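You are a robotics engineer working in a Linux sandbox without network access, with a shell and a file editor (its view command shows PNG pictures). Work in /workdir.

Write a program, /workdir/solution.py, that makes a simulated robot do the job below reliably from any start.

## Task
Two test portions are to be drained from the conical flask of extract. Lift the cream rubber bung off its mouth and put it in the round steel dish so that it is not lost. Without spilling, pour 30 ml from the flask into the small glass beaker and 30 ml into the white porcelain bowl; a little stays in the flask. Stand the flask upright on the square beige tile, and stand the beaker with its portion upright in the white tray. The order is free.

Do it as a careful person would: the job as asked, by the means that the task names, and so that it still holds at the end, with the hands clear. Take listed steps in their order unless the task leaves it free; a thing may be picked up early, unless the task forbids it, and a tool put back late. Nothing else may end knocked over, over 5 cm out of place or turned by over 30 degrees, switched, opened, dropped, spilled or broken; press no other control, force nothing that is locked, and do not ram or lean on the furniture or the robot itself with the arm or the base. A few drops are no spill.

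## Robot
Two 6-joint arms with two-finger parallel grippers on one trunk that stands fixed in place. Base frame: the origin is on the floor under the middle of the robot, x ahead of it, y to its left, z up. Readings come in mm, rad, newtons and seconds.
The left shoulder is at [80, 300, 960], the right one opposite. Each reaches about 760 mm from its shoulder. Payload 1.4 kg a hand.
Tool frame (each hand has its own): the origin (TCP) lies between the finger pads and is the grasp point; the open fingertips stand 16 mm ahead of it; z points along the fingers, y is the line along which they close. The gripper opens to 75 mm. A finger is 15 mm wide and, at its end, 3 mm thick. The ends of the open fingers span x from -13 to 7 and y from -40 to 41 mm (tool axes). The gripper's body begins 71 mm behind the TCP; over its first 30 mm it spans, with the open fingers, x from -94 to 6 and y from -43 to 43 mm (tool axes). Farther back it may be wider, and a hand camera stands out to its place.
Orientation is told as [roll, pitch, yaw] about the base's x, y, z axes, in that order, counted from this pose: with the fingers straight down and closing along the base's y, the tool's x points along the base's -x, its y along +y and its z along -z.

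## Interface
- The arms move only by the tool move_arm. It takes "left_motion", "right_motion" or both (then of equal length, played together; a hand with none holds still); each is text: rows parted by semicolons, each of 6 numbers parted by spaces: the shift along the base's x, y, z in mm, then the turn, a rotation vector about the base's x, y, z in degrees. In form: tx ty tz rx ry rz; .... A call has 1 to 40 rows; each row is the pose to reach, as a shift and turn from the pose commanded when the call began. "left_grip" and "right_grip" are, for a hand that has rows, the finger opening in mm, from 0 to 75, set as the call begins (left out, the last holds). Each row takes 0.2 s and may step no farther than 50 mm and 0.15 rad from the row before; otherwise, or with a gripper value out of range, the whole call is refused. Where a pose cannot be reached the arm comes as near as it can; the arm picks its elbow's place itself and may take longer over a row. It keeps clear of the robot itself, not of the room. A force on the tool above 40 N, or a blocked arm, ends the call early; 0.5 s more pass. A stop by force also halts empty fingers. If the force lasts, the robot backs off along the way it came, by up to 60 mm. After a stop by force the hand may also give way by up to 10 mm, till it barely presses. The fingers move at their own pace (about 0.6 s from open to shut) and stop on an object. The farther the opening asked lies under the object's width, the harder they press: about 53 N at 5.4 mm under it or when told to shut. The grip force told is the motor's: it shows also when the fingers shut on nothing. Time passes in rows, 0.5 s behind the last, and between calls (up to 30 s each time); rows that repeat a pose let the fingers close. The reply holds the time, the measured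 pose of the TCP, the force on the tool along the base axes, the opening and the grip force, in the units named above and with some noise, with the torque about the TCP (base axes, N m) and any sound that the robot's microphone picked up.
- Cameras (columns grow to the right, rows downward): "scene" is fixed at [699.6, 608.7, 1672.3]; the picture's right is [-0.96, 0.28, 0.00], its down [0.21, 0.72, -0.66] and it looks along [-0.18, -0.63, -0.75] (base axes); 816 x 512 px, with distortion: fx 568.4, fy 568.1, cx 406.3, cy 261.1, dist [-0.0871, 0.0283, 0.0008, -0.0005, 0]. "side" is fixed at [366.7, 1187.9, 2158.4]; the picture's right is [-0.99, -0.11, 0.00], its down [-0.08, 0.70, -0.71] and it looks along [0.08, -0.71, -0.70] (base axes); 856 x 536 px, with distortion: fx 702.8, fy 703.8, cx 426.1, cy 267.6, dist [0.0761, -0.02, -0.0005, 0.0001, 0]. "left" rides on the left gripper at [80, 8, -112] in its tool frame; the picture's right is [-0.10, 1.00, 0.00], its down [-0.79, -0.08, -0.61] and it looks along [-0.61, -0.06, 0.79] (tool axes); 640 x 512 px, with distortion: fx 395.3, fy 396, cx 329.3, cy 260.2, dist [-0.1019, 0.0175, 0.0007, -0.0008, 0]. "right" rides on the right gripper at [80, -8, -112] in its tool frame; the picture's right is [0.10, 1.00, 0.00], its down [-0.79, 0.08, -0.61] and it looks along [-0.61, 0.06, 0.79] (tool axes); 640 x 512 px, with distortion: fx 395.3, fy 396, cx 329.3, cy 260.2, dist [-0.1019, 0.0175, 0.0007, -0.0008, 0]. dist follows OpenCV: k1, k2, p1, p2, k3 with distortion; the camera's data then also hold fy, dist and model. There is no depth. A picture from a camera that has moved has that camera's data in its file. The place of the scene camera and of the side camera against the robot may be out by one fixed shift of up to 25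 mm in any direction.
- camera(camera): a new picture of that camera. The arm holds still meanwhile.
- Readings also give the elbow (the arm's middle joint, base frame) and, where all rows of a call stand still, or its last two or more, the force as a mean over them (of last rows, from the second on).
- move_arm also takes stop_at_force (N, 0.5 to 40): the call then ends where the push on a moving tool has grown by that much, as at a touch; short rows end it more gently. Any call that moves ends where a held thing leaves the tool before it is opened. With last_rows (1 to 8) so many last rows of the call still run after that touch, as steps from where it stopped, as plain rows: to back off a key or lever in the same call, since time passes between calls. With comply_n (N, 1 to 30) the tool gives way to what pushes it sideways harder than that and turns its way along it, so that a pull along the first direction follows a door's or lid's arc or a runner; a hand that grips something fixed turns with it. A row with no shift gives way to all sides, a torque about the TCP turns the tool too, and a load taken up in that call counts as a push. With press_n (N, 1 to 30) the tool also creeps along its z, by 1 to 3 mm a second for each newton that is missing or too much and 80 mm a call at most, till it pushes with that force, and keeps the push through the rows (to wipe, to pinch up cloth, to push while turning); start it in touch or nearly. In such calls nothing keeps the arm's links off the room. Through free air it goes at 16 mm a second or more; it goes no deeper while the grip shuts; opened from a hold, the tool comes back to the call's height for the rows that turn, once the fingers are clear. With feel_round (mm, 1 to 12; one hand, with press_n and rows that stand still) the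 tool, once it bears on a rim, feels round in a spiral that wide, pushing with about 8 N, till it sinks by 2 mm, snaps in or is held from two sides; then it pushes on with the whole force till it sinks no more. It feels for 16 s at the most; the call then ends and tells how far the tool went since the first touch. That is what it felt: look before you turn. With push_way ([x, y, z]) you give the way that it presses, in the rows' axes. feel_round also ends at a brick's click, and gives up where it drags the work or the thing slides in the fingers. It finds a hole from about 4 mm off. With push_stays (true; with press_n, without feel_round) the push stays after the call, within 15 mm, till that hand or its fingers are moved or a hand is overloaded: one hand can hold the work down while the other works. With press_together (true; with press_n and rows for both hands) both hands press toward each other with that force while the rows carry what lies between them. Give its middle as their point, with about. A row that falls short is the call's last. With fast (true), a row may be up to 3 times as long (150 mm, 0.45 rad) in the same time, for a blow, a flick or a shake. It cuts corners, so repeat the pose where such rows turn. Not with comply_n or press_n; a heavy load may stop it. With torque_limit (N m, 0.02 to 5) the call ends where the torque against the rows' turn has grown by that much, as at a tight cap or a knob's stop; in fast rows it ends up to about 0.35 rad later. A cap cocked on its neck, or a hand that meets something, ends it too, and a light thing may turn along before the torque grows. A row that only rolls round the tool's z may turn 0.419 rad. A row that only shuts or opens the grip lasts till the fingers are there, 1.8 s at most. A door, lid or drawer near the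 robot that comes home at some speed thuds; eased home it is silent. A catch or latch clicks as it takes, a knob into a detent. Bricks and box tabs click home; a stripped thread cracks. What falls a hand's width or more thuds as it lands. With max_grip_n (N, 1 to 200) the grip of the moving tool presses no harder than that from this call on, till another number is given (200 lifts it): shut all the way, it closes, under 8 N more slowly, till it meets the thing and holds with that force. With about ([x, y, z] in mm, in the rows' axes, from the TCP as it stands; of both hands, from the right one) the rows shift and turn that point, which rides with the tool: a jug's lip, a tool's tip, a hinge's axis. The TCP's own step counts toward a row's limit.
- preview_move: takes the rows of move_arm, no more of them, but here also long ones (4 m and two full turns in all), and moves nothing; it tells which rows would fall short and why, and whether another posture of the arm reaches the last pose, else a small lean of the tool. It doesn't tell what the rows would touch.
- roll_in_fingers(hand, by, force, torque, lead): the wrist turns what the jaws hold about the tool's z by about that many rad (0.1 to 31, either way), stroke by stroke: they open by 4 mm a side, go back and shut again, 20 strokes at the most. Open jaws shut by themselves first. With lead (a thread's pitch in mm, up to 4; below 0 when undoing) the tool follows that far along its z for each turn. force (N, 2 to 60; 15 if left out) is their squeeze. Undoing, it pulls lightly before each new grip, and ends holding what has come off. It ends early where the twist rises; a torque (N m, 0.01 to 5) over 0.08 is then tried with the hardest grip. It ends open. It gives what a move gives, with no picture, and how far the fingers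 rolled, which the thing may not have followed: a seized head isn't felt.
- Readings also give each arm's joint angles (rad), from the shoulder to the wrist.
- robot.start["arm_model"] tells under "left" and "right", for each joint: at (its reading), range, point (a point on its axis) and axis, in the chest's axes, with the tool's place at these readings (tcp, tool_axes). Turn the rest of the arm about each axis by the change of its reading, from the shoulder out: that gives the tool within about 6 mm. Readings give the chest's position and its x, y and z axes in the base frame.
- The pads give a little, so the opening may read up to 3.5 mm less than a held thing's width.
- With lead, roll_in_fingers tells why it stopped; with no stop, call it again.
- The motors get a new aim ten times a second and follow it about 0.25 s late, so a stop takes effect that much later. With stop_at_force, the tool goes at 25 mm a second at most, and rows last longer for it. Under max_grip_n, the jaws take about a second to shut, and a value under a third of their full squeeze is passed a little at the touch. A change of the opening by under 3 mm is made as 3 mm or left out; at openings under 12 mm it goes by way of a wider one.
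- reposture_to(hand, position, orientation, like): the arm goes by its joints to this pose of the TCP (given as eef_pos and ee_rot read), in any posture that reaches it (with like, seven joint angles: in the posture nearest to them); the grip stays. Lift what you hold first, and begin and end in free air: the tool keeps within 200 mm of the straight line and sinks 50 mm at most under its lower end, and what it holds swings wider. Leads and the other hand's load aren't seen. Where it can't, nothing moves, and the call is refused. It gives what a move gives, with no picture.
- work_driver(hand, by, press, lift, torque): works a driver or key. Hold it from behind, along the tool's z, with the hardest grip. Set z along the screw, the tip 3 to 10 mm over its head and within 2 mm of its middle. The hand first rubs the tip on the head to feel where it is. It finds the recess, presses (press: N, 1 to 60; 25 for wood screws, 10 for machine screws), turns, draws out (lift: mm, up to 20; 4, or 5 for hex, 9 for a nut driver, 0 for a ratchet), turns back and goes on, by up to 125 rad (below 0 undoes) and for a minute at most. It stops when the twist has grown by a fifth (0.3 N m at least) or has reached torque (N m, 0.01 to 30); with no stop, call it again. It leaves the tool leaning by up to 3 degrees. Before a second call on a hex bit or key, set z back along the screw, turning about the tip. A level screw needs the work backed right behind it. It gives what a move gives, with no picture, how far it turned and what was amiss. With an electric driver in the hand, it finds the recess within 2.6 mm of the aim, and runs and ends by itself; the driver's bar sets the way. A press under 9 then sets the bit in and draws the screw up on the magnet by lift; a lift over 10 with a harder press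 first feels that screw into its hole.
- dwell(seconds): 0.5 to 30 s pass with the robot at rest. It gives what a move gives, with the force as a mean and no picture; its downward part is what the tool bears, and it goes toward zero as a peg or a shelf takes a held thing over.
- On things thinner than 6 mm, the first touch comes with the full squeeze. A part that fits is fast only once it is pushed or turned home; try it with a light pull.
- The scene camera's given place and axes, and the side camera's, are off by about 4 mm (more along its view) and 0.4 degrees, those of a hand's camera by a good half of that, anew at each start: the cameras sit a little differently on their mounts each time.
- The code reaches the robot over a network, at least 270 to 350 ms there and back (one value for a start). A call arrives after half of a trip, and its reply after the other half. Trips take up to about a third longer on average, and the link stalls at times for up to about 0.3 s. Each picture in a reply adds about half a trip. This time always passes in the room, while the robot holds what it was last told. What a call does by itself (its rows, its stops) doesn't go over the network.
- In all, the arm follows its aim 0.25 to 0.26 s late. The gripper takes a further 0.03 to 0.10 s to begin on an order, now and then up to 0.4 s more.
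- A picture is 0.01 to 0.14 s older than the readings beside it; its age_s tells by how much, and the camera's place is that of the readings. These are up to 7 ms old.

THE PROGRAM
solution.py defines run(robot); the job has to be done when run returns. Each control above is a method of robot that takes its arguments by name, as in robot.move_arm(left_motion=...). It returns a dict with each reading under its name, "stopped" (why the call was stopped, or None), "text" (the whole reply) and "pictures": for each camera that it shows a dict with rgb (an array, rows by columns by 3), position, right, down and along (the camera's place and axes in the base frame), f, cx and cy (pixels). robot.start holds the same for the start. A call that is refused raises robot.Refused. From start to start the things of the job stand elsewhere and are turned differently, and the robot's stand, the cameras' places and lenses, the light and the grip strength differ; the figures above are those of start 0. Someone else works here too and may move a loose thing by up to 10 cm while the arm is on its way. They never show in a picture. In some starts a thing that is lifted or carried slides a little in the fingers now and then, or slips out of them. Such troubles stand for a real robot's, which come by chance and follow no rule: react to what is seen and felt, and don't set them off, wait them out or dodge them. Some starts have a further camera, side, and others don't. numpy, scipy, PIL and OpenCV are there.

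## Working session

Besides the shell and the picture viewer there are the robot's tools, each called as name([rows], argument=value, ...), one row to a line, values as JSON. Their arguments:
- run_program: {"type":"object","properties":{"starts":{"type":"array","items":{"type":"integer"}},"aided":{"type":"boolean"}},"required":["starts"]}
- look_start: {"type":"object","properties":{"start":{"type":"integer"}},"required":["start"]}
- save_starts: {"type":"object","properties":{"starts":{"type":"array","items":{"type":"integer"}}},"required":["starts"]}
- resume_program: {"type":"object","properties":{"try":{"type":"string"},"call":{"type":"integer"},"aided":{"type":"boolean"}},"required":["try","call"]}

Start 0 reads:
t: 0.0
left_eef_pos: [398.2, 298.8, 885.1]
left_ee_rot: [0.002, -0.005, -0.01]
left_contact_force: [-0.5, -0.2, -0.5]
left_moment: [0.0, -0.01, 0.01]
left_grip_width: 75.1
left_finger_force: 0.2
left_joint angles: [0.005, 0.466, 0.0, 1.627, 1.044, 1.573, -0.005]
left_elbow: [199.0, 299.0, 1195.8]
right_eef_pos: [398.2, -303.4, 884.2]
right_ee_rot: [-0.007, -0.005, -0.002]
right_contact_force: [-0.5, -0.3, 0.3]
right_moment: [-0.02, 0.02, -0.03]
right_grip_width: 75.1
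right_finger_force: 0.0
right_joint angles: [-0.005, 0.468, 0.0, 1.628, 1.042, 1.578, -0.003]
right_elbow: [198.9, -301.1, 1195.9]
chest position: [-0.0, -0.2, 960.0]
chest axes: [[1.0, 0.0, 0.0], [0.0, 1.0, 0.0], [0.0, 0.0, 1.0]]
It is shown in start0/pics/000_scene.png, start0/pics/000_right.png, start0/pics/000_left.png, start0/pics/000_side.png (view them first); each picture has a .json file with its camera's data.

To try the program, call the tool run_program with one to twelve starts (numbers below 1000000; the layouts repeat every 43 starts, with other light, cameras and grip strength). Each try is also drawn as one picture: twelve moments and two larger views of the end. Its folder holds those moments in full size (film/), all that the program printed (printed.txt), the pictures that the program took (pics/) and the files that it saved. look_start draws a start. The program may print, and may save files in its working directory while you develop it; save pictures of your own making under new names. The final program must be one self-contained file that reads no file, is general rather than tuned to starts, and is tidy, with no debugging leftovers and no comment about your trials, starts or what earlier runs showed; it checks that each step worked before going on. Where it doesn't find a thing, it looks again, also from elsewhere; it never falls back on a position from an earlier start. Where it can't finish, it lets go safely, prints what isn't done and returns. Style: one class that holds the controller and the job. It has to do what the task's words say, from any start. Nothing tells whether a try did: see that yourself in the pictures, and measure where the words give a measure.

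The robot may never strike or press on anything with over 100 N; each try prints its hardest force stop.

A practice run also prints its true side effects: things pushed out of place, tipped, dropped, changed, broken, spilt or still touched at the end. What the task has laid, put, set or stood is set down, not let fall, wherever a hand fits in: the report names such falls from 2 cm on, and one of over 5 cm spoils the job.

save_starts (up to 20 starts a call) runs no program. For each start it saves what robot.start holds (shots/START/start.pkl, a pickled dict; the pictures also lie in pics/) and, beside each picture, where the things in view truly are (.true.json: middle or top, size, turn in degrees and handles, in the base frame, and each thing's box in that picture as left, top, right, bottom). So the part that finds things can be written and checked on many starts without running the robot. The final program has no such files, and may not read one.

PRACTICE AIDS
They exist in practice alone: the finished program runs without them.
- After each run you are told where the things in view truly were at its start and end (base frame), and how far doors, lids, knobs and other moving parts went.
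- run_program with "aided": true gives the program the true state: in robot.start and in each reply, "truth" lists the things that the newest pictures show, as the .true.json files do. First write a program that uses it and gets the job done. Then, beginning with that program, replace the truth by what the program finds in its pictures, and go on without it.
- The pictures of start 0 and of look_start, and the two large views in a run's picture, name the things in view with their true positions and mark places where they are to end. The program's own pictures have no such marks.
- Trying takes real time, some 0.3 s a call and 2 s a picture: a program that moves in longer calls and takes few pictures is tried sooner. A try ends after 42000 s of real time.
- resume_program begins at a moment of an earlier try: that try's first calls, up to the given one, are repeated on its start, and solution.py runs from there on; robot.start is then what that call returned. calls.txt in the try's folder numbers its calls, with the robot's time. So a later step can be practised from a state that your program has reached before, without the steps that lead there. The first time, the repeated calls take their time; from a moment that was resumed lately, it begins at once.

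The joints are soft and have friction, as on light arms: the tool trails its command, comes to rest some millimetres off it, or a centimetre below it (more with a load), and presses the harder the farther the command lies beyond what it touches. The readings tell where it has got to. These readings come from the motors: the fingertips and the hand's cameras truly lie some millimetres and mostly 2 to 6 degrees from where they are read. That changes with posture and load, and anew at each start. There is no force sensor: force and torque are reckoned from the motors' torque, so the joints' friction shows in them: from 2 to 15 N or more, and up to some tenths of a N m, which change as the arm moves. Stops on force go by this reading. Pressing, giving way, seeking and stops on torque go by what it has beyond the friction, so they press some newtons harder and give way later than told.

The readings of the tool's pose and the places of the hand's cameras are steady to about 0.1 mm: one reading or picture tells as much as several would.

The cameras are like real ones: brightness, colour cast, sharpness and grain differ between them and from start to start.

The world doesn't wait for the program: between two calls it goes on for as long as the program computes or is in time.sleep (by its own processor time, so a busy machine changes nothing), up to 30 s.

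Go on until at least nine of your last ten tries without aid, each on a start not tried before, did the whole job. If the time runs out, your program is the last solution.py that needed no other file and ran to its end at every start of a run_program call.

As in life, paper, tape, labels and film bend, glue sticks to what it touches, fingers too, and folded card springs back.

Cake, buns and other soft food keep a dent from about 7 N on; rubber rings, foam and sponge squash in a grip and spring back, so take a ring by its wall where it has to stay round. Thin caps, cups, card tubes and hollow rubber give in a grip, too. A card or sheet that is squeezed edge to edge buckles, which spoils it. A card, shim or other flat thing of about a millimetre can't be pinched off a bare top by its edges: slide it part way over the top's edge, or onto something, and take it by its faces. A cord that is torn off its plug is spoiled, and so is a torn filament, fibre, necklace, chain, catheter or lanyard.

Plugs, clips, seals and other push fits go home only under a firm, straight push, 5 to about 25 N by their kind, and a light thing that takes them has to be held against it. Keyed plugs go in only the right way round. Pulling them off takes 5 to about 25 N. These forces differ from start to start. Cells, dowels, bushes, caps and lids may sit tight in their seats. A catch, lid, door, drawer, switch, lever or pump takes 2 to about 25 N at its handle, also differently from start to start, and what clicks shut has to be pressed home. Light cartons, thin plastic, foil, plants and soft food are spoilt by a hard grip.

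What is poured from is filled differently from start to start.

```bash
cd /workdir; ls -laR . | head -50; cat start0/pics/*.json; nproc; free -g; python3 -c "import cv2, scipy, numpy; print(cv2.__version__, scipy.__version__, numpy.__version__)"; pip list 2>/dev/null
```

```text
.:
total 16
drwxr-xr-x  4 agent agent 4096 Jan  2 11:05 .
drwxr-xr-x 22 root  root  4096 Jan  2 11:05 ..
drwxr-xr-x  2 agent agent 4096 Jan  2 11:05 pics
drwxr-xr-x  3 agent agent 4096 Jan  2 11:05 start0

./pics:
total 8
drwxr-xr-x 2 agent agent 4096 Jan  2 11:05 .
drwxr-xr-x 4 agent agent 4096 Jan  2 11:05 ..

./start0:
total 12
drwxr-xr-x 3 agent agent 4096 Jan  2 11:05 .
drwxr-xr-x 4 agent agent 4096 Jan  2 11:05 ..
drwxr-xr-x 2 agent agent 4096 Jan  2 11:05 pics

./start0/pics:
total 1960
drwxr-xr-x 2 agent agent   4096 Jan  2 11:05 .
drwxr-xr-x 3 agent agent   4096 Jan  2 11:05 ..
-rw-r--r-- 1 agent agent    275 Jan  1  1970 000_left.json
-rw-r--r-- 1 agent agent 437223 Jan  1  1970 000_left.png
-rw-r--r-- 1 agent agent    274 Jan  1  1970 000_right.json
-rw-r--r-- 1 agent agent 378148 Jan  1  1970 000_right.png
-rw-r--r-- 1 agent agent    275 Jan  1  1970 000_scene.json
-rw-r--r-- 1 agent agent 575976 Jan  1  1970 000_scene.png
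-rw-r--r-- 1 agent agent    275 Jan  1  1970 000_side.json
-rw-r--r-- 1 agent agent 581687 Jan  1  1970 000_side.png
{"position": [318.5, 308.5, 996.6], "right": [0.1074, 0.9942, 0.0018], "down": [0.7824, -0.0856, 0.6169], "along": [0.6135, -0.0648, -0.7871], "f": 395.3, "cx": 329.3, "cy": 260.2, "fy": 396.0, "dist": [-0.1019, 0.0175, 0.0007, -0.0008, 0], "model": "radial", "age_s": 0.117}{"position": [317.2, -310.1, 996.3], "right": [-0.0954, 0.9954, -0.0078], "down": [0.7841, 0.08, 0.6155], "along": [0.6133, 0.0526, -0.7881], "f": 395.3, "cx": 329.3, "cy": 260.2, "fy": 396.0, "dist": [-0.1019, 0.0175, 0.0007, -0.0008, 0], "model": "radial", "age_s": 0.098}{"position": [699.6, 608.7, 1672.3], "right": [-0.9602, 0.2792, 0.0], "down": [0.2096, 0.7208, -0.6607], "along": [-0.1845, -0.6344, -0.7507], "f": 568.4, "cx": 406.3, "cy": 261.1, "fy": 568.1, "dist": [-0.0871, 0.0283, 0.0008, -0.0005, 0], "model": "radial", "age_s": 0.096}{"position": [366.7, 1187.9, 2158.4], "right": [-0.9935, -0.1134, 0.0], "down": [-0.0797, 0.6981, -0.7115], "along": [0.0807, -0.7069, -0.7027], "f": 702.8, "cx": 426.1, "cy": 267.6, "fy": 703.8, "dist": [0.0761, -0.02, -0.0005, 0.0001, 0], "model": "radial", "age_s": 0.113}2
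               total        used        free      shared  buff/cache   available
Mem:               3           0           3           0           0           3
Swap:              0           0           0
4.12.0 1.16.1 2.3.5
```

View /workdir/start0/pics/000_scene.png

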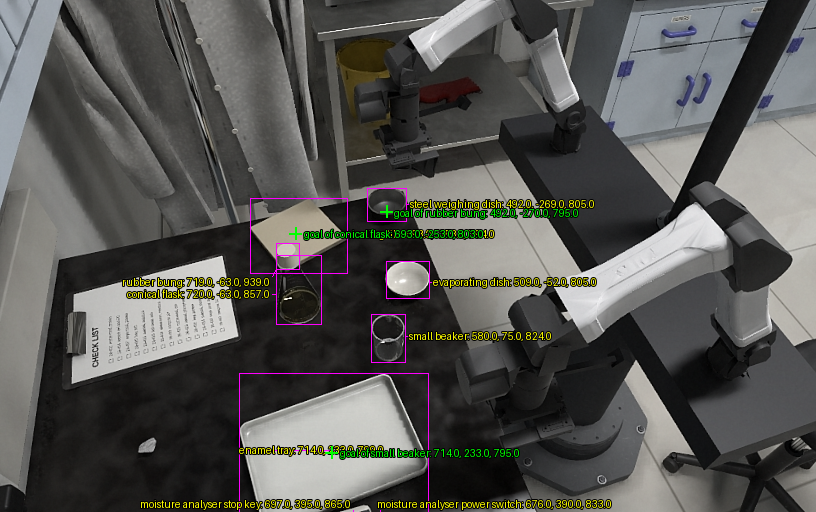

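View /workdir/start0/pics/000_right.png

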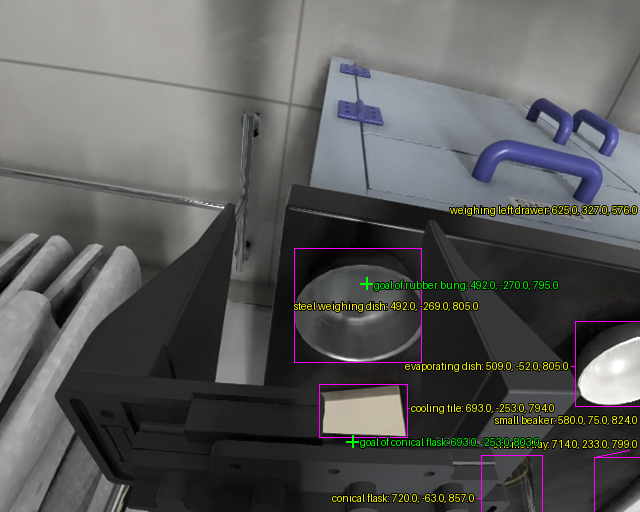

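View /workdir/start0/pics/000_left.png

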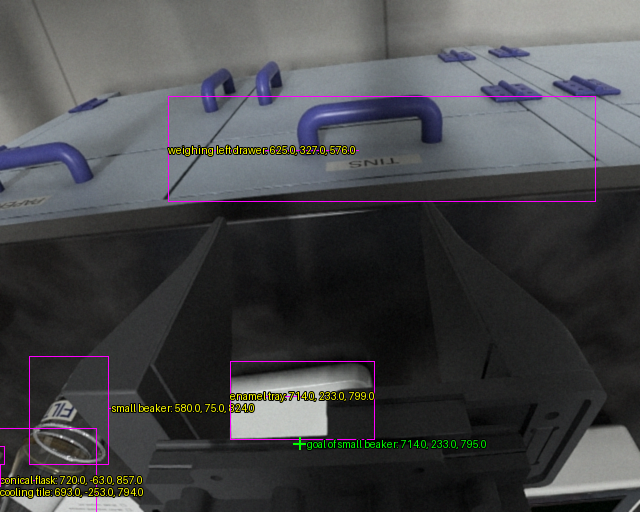

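View /workdir/start0/pics/000_side.png

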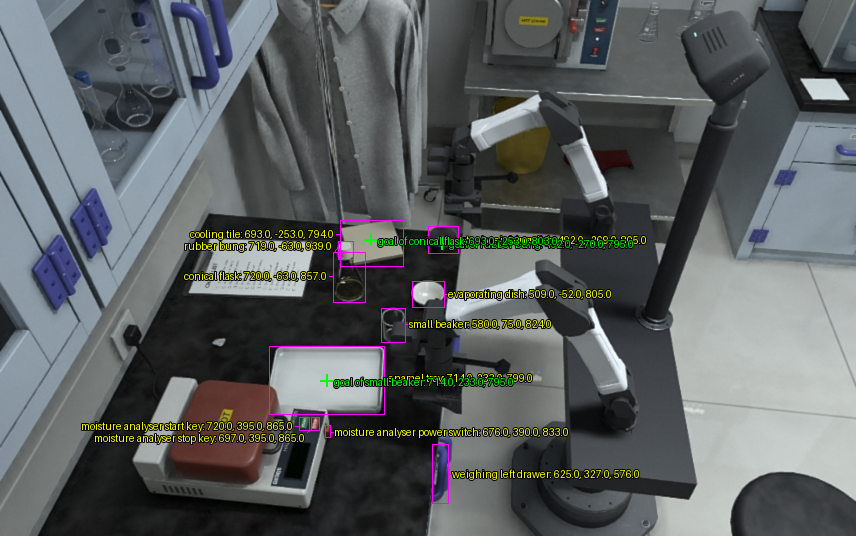

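save_starts(starts=[0,1,2,3,4,5,6,7,8,9,10,11,12,13,14,15,16,17,18,19])

```text
shots/0: start.pkl, pics/000_scene.true.json, pics/000_right.true.json, pics/000_left.true.json, pics/000_side.true.json
shots/1: start.pkl, pics/000_scene.true.json, pics/000_right.true.json, pics/000_left.true.json, pics/000_side.true.json
shots/2: start.pkl, pics/000_scene.true.json, pics/000_right.true.json, pics/000_left.true.json, pics/000_side.true.json
shots/3: start.pkl, pics/000_scene.true.json, pics/000_right.true.json, pics/000_left.true.json, pics/000_side.true.json
shots/4: start.pkl, pics/000_scene.true.json, pics/000_right.true.json, pics/000_left.true.json, pics/000_side.true.json
shots/5: start.pkl, pics/000_scene.true.json, pics/000_right.true.json, pics/000_left.true.json, pics/000_side.true.json
shots/6: start.pkl, pics/000_scene.true.json, pics/000_right.true.json, pics/000_left.true.json, pics/000_side.true.json
shots/7: start.pkl, pics/000_scene.true.json, pics/000_right.true.json, pics/000_left.true.json, pics/000_side.true.json
shots/8: start.pkl, pics/000_scene.true.json, pics/000_right.true.json, pics/000_left.true.json, pics/000_side.true.json
shots/9: start.pkl, pics/000_scene.true.json, pics/000_right.true.json, pics/000_left.true.json, pics/000_side.true.json
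shots/10: start.pkl, pics/000_scene.true.json, pics/000_right.true.json, pics/000_left.true.json, pics/000_side.true.json
shots/11: start.pkl, pics/000_scene.true.json, pics/000_right.true.json, pics/000_left.true.json, pics/000_side.true.json
shots/12: start.pkl, pics/000_scene.true.json, pics/000_right.true.json, pics/000_left.true.json, pics/000_side.true.json
shots/13: start.pkl, pics/000_scene.true.json, pics/000_right.true.json, pics/000_left.true.json, pics/000_side.true.json
shots/14: start.pkl, pics/000_scene.true.json, pics/000_right.true.json, pics/000_left.true.json, pics/000_side.true.json
shots/15: start.pkl, pics/000_scene.true.json, pics/000_right.true.json, pics/000_left.true.json, pics/000_side.true.json
shots/16: start.pkl, pics/000_scene.true.json, pics/000_right.true.json, pics/000_left.true.json, pics/000_side.true.json
shots/17: start.pkl, pics/000_scene.true.json, pics/000_right.true.json, pics/000_left.true.json, pics/000_side.true.json
shots/18: start.pkl, pics/000_scene.true.json, pics/000_right.true.json, pics/000_left.true.json, pics/000_side.true.json
shots/19: start.pkl, pics/000_scene.true.json, pics/000_right.true.json, pics/000_left.true.json, pics/000_side.true.json
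```

```bash
cd /workdir; ls -R shots/0; cat shots/0/pics/*scene.true.json; echo; python3 -c "
import pickle
d=pickle.load(open('shots/0/start.pkl','rb'))
for k,v in d.items():
    if k!='pictures': print(k,':',v)
for k,v in d['pictures'].items(): print(k,{a:(b if a!='rgb' else b.shape) for a,b in v.items()})
"
```

```text
shots/0:
pics
start.pkl

shots/0/pics:
000_left.json
000_left.png
000_left.true.json
000_right.json
000_right.png
000_right.true.json
000_scene.json
000_scene.png
000_scene.true.json
000_side.json
000_side.png
000_side.true.json
{"time_s": 0.0, "things": [{"name": "rubber bung", "centre": [719.0, -63.0, 939.0], "size": [38.0, 38.0, 26.0], "yaw": -20.0, "tilt": 0, "foot_top_z": [926.0, 952.0], "box": [276, 243, 299, 269]}, {"name": "steel weighing dish", "centre": [492.0, -269.0, 805.0], "size": [83.0, 85.0, 34.0], "yaw": 89.0, "tilt": 0, "foot_top_z": [788.0, 822.0], "box": [367, 188, 406, 221]}, {"name": "conical flask", "centre": [720.0, -63.0, 857.0], "size": [81.0, 83.0, 138.0], "yaw": -20.0, "tilt": 0, "foot_top_z": [788.0, 926.0], "box": [276, 255, 321, 324]}, {"name": "small beaker", "centre": [580.0, 75.0, 824.0], "size": [56.0, 53.0, 72.0], "yaw": -83.0, "tilt": 0, "foot_top_z": [788.0, 860.0], "box": [371, 314, 405, 362]}, {"name": "evaporating dish", "centre": [509.0, -52.0, 805.0], "size": [84.0, 84.0, 33.0], "yaw": -70.0, "tilt": 0, "foot_top_z": [788.0, 821.0], "box": [386, 261, 429, 298]}, {"name": "cooling tile", "centre": [693.0, -253.0, 794.0], "size": [150.0, 150.0, 12.0], "yaw": -158.0, "tilt": 0, "foot_top_z": [788.0, 800.0], "box": [250, 198, 347, 273]}, {"name": "enamel tray", "centre": [714.0, 233.0, 799.0], "size": [260.0, 180.0, 22.0], "yaw": -174.0, "tilt": 0, "foot_top_z": [788.0, 810.0], "box": [239, 373, 428, 524]}, {"name":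 "moisture analyser power switch", "centre": [676.0, 390.0, 833.0], "moves": "turns", "axis": [0.0, 1.0, 0.0], "pivot": [680.0, 390.0, 834.0], "now": -0.0, "shut_open": [0.0, 24.0], "box": [377, 527, 383, 533]}, {"name": "moisture analyser stop key", "centre": [697.0, 395.0, 865.0], "moves": "slides", "axis": [0.0, 0.0, -1.0], "now": -0.0, "shut_open": [0.0, 3.0], "box": [357, 526, 368, 532]}, {"name": "moisture analyser start key", "centre": [720.0, 395.0, 865.0], "moves": "slides", "axis": [0.0, 0.0, -1.0], "now": -0.0, "shut_open": [0.0, 3.0]}, {"name": "weighing left drawer", "centre": [625.0, 327.0, 576.0], "handles": [[432.0, 328.0, 598.0]], "moves": "slides", "axis": [-1.0, 0.0, 0.0], "now": 0.0, "shut_open": [0.0, 360.0]}]}
stopped : None
text : t: 0.0
left_eef_pos: [398.2, 298.8, 885.1]
left_ee_rot: [0.002, -0.005, -0.01]
left_contact_force: [-0.5, -0.2, -0.5]
left_moment: [0.0, -0.01, 0.01]
left_grip_width: 75.1
left_finger_force: 0.2
left_joint angles: [0.005, 0.466, 0.0, 1.627, 1.044, 1.573, -0.005]
left_elbow: [199.0, 299.0, 1195.8]
right_eef_pos: [398.2, -303.4, 884.2]
right_ee_rot: [-0.007, -0.005, -0.002]
right_contact_force: [-0.5, -0.3, 0.3]
right_moment: [-0.02, 0.02, -0.03]
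right_grip_width: 75.1
right_finger_force: 0.0
right_joint angles: [-0.005, 0.468, 0.0, 1.628, 1.042, 1.578, -0.003]
right_elbow: [198.9, -301.1, 1195.9]
chest position: [-0.0, -0.2, 960.0]
chest axes: [[1.0, 0.0, 0.0], [0.0, 1.0, 0.0], [0.0, 0.0, 1.0]]
t : 0.0
left_eef_pos : [398.2, 298.8, 885.1]
left_ee_rot : [0.002, -0.005, -0.01]
left_contact_force : [-0.5, -0.2, -0.5]
left_moment : [0.0, -0.01, 0.01]
left_grip_width : 75.1
left_finger_force : 0.2
left_joint angles : [0.005, 0.466, 0.0, 1.627, 1.044, 1.573, -0.005]
left_elbow : [199.0, 299.0, 1195.8]
right_eef_pos : [398.2, -303.4, 884.2]
right_ee_rot : [-0.007, -0.005, -0.002]
right_contact_force : [-0.5, -0.3, 0.3]
right_moment : [-0.02, 0.02, -0.03]
right_grip_width : 75.1
right_finger_force : 0.0
right_joint angles : [-0.005, 0.468, 0.0, 1.628, 1.042, 1.578, -0.003]
right_elbow : [198.9, -301.1, 1195.9]
chest position : [-0.0, -0.2, 960.0]
chest axes : [[1.0, 0.0, 0.0], [0.0, 1.0, 0.0], [0.0, 0.0, 1.0]]
arm_model : {'left': {'at': [0.00506, 0.46565, 0.0, 1.627, 1.04318, 1.57237, -0.00524], 'range': [[-2.58309, 3.01942], [-1.53589, 2.05949], [0.0, 0.0], [0.03491, 3.05433], [-1.53589, 1.53589], [0.03491, 3.10669], [-2.05949, 2.05949]], 'point': [[60.0, 300.0, -40.9], [80.0, 299.9, 0.0], [80.0, 299.9, 0.0], [198.5, 299.3, 235.9], [440.8, 298.0, 165.8], [480.7, 297.9, 92.0], [441.5, 298.1, 56.5]], 'axis': [[0.0, 0.0, -1.0], [0.0051, 1.0, 0.0], [0.0, 0.0, 0.0], [0.0051, 1.0, 0.0], [0.0051, 1.0, 0.0], [1.0, -0.0051, 0.0058], [-0.0058, -0.0016, 1.0]], 'slides': [False, False, False, False, False, False, False], 'tcp': [398.2, 298.8, -74.8], 'tool_axes': [[-0.9999, 0.0104, -0.0058], [0.0104, 0.9999, 0.0017], [0.0058, 0.0016, -1.0]]}, 'right': {'at': [-0.00593, 0.46775, 0.0, 1.62804, 1.04144, 1.5776, -0.00367], 'range': [[-2.58309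, 3.01942], [-1.53589, 2.05949], [0.0, 0.0], [0.03491, 3.05433], [-1.53589, 1.53589], [0.03491, 3.10669], [-2.05949, 2.05949]], 'point': [[60.0, -300.0, -40.9], [80.0, -300.1, 0.0], [80.0, -300.1, 0.0], [199.0, -300.8, 235.7], [441.1, -302.3, 164.8], [480.9, -302.5, 91.0], [441.6, -302.5, 55.5]], 'axis': [[0.0, 0.0, 1.0], [0.006, 1.0, 0.0], [0.0, 0.0, 0.0], [0.006, 1.0, 0.0], [0.006, 1.0, 0.0], [-1.0, 0.006, -0.0045], [0.0045, -0.0069, -1.0]], 'slides': [False, False, False, False, False, False, False], 'tcp': [398.2, -303.3, -75.7], 'tool_axes': [[-1.0, 0.0023, -0.0045], [0.0023, 1.0, -0.0069], [0.0045, -0.0069, -1.0]]}}
scene {'position': array([ 699.6,  608.7, 1672.3]), 'right': array([-0.9602,  0.2792,  0.    ]), 'down': array([ 0.2096,  0.7208, -0.6607]), 'along': array([-0.1845, -0.6344, -0.7507]), 'f': 568.4, 'cx': 406.3, 'cy': 261.1, 'fy': 568.1, 'dist': array([-0.0871,  0.0283,  0.0008, -0.0005,  0.    ]), 'model': 'radial', 'age_s': 0.096, 'rgb': (512, 816, 3)}
right {'position': array([ 317.2, -310.1,  996.3]), 'right': array([-0.0954,  0.9954, -0.0078]), 'down': array([0.7841, 0.08  , 0.6155]), 'along': array([ 0.6133,  0.0526, -0.7881]), 'f': 395.3, 'cx': 329.3, 'cy': 260.2, 'fy': 396.0, 'dist': array([-0.1019,  0.0175,  0.0007, -0.0008,  0.    ]), 'model': 'radial', 'age_s': 0.098, 'rgb': (512, 640, 3)}
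left {'position': array([318.5, 308.5, 996.6]), 'right': array([0.1074, 0.9942, 0.0018]), 'down': array([ 0.7824, -0.0856,  0.6169]), 'along': array([ 0.6135, -0.0648, -0.7871]), 'f': 395.3, 'cx': 329.3, 'cy': 260.2, 'fy': 396.0, 'dist': array([-0.1019,  0.0175,  0.0007, -0.0008,  0.    ]), 'model': 'radial', 'age_s': 0.117, 'rgb': (512, 640, 3)}
side {'position': array([ 366.7, 1187.9, 2158.4]), 'right': array([-0.9935, -0.1134,  0.    ]), 'down': array([-0.0797,  0.6981, -0.7115]), 'along': array([ 0.0807, -0.7069, -0.7027]), 'f': 702.8, 'cx': 426.1, 'cy': 267.6, 'fy': 703.8, 'dist': array([ 0.0761, -0.02  , -0.0005,  0.0001,  0.    ]), 'model': 'radial', 'age_s': 0.113, 'rgb': (536, 856, 3)}
```

save_starts(starts=[20,21,22,23,24,25,26,27,28,29,30,31,32,33,34,35,36,37,38,39])

```text
shots/20: start.pkl, pics/000_scene.true.json, pics/000_right.true.json, pics/000_left.true.json, pics/000_side.true.json
shots/21: start.pkl, pics/000_scene.true.json, pics/000_right.true.json, pics/000_left.true.json, pics/000_side.true.json
shots/22: start.pkl, pics/000_scene.true.json, pics/000_right.true.json, pics/000_left.true.json, pics/000_side.true.json
shots/23: start.pkl, pics/000_scene.true.json, pics/000_right.true.json, pics/000_left.true.json, pics/000_side.true.json
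shots/24: start.pkl, pics/000_scene.true.json, pics/000_right.true.json, pics/000_left.true.json, pics/000_side.true.json
shots/25: start.pkl, pics/000_scene.true.json, pics/000_right.true.json, pics/000_left.true.json, pics/000_side.true.json
shots/26: start.pkl, pics/000_scene.true.json, pics/000_right.true.json, pics/000_left.true.json, pics/000_side.true.json
shots/27: start.pkl, pics/000_scene.true.json, pics/000_right.true.json, pics/000_left.true.json, pics/000_side.true.json
shots/28: start.pkl, pics/000_scene.true.json, pics/000_right.true.json, pics/000_left.true.json, pics/000_side.true.json
shots/29: start.pkl, pics/000_scene.true.json, pics/000_right.true.json, pics/000_left.true.json, pics/000_side.true.json
shots/30: start.pkl, pics/000_scene.true.json, pics/000_right.true.json, pics/000_left.true.json, pics/000_side.true.json
shots/31: start.pkl, pics/000_scene.true.json, pics/000_right.true.json, pics/000_left.true.json, pics/000_side.true.json
shots/32: start.pkl, pics/000_scene.true.json, pics/000_right.true.json, pics/000_left.true.json, pics/000_side.true.json
shots/33: start.pkl, pics/000_scene.true.json, pics/000_right.true.json, pics/000_left.true.json, pics/000_side.true.json
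shots/34: start.pkl, pics/000_scene.true.json, pics/000_right.true.json, pics/000_left.true.json, pics/000_side.true.json
shots/35: start.pkl, pics/000_scene.true.json, pics/000_right.true.json, pics/000_left.true.json, pics/000_side.true.json
shots/36: start.pkl, pics/000_scene.true.json, pics/000_right.true.json, pics/000_left.true.json, pics/000_side.true.json
shots/37: start.pkl, pics/000_scene.true.json, pics/000_right.true.json, pics/000_left.true.json, pics/000_side.true.json
shots/38: start.pkl, pics/000_scene.true.json, pics/000_right.true.json, pics/000_left.true.json, pics/000_side.true.json
shots/39: start.pkl, pics/000_scene.true.json, pics/000_right.true.json, pics/000_left.true.json, pics/000_side.true.json
```

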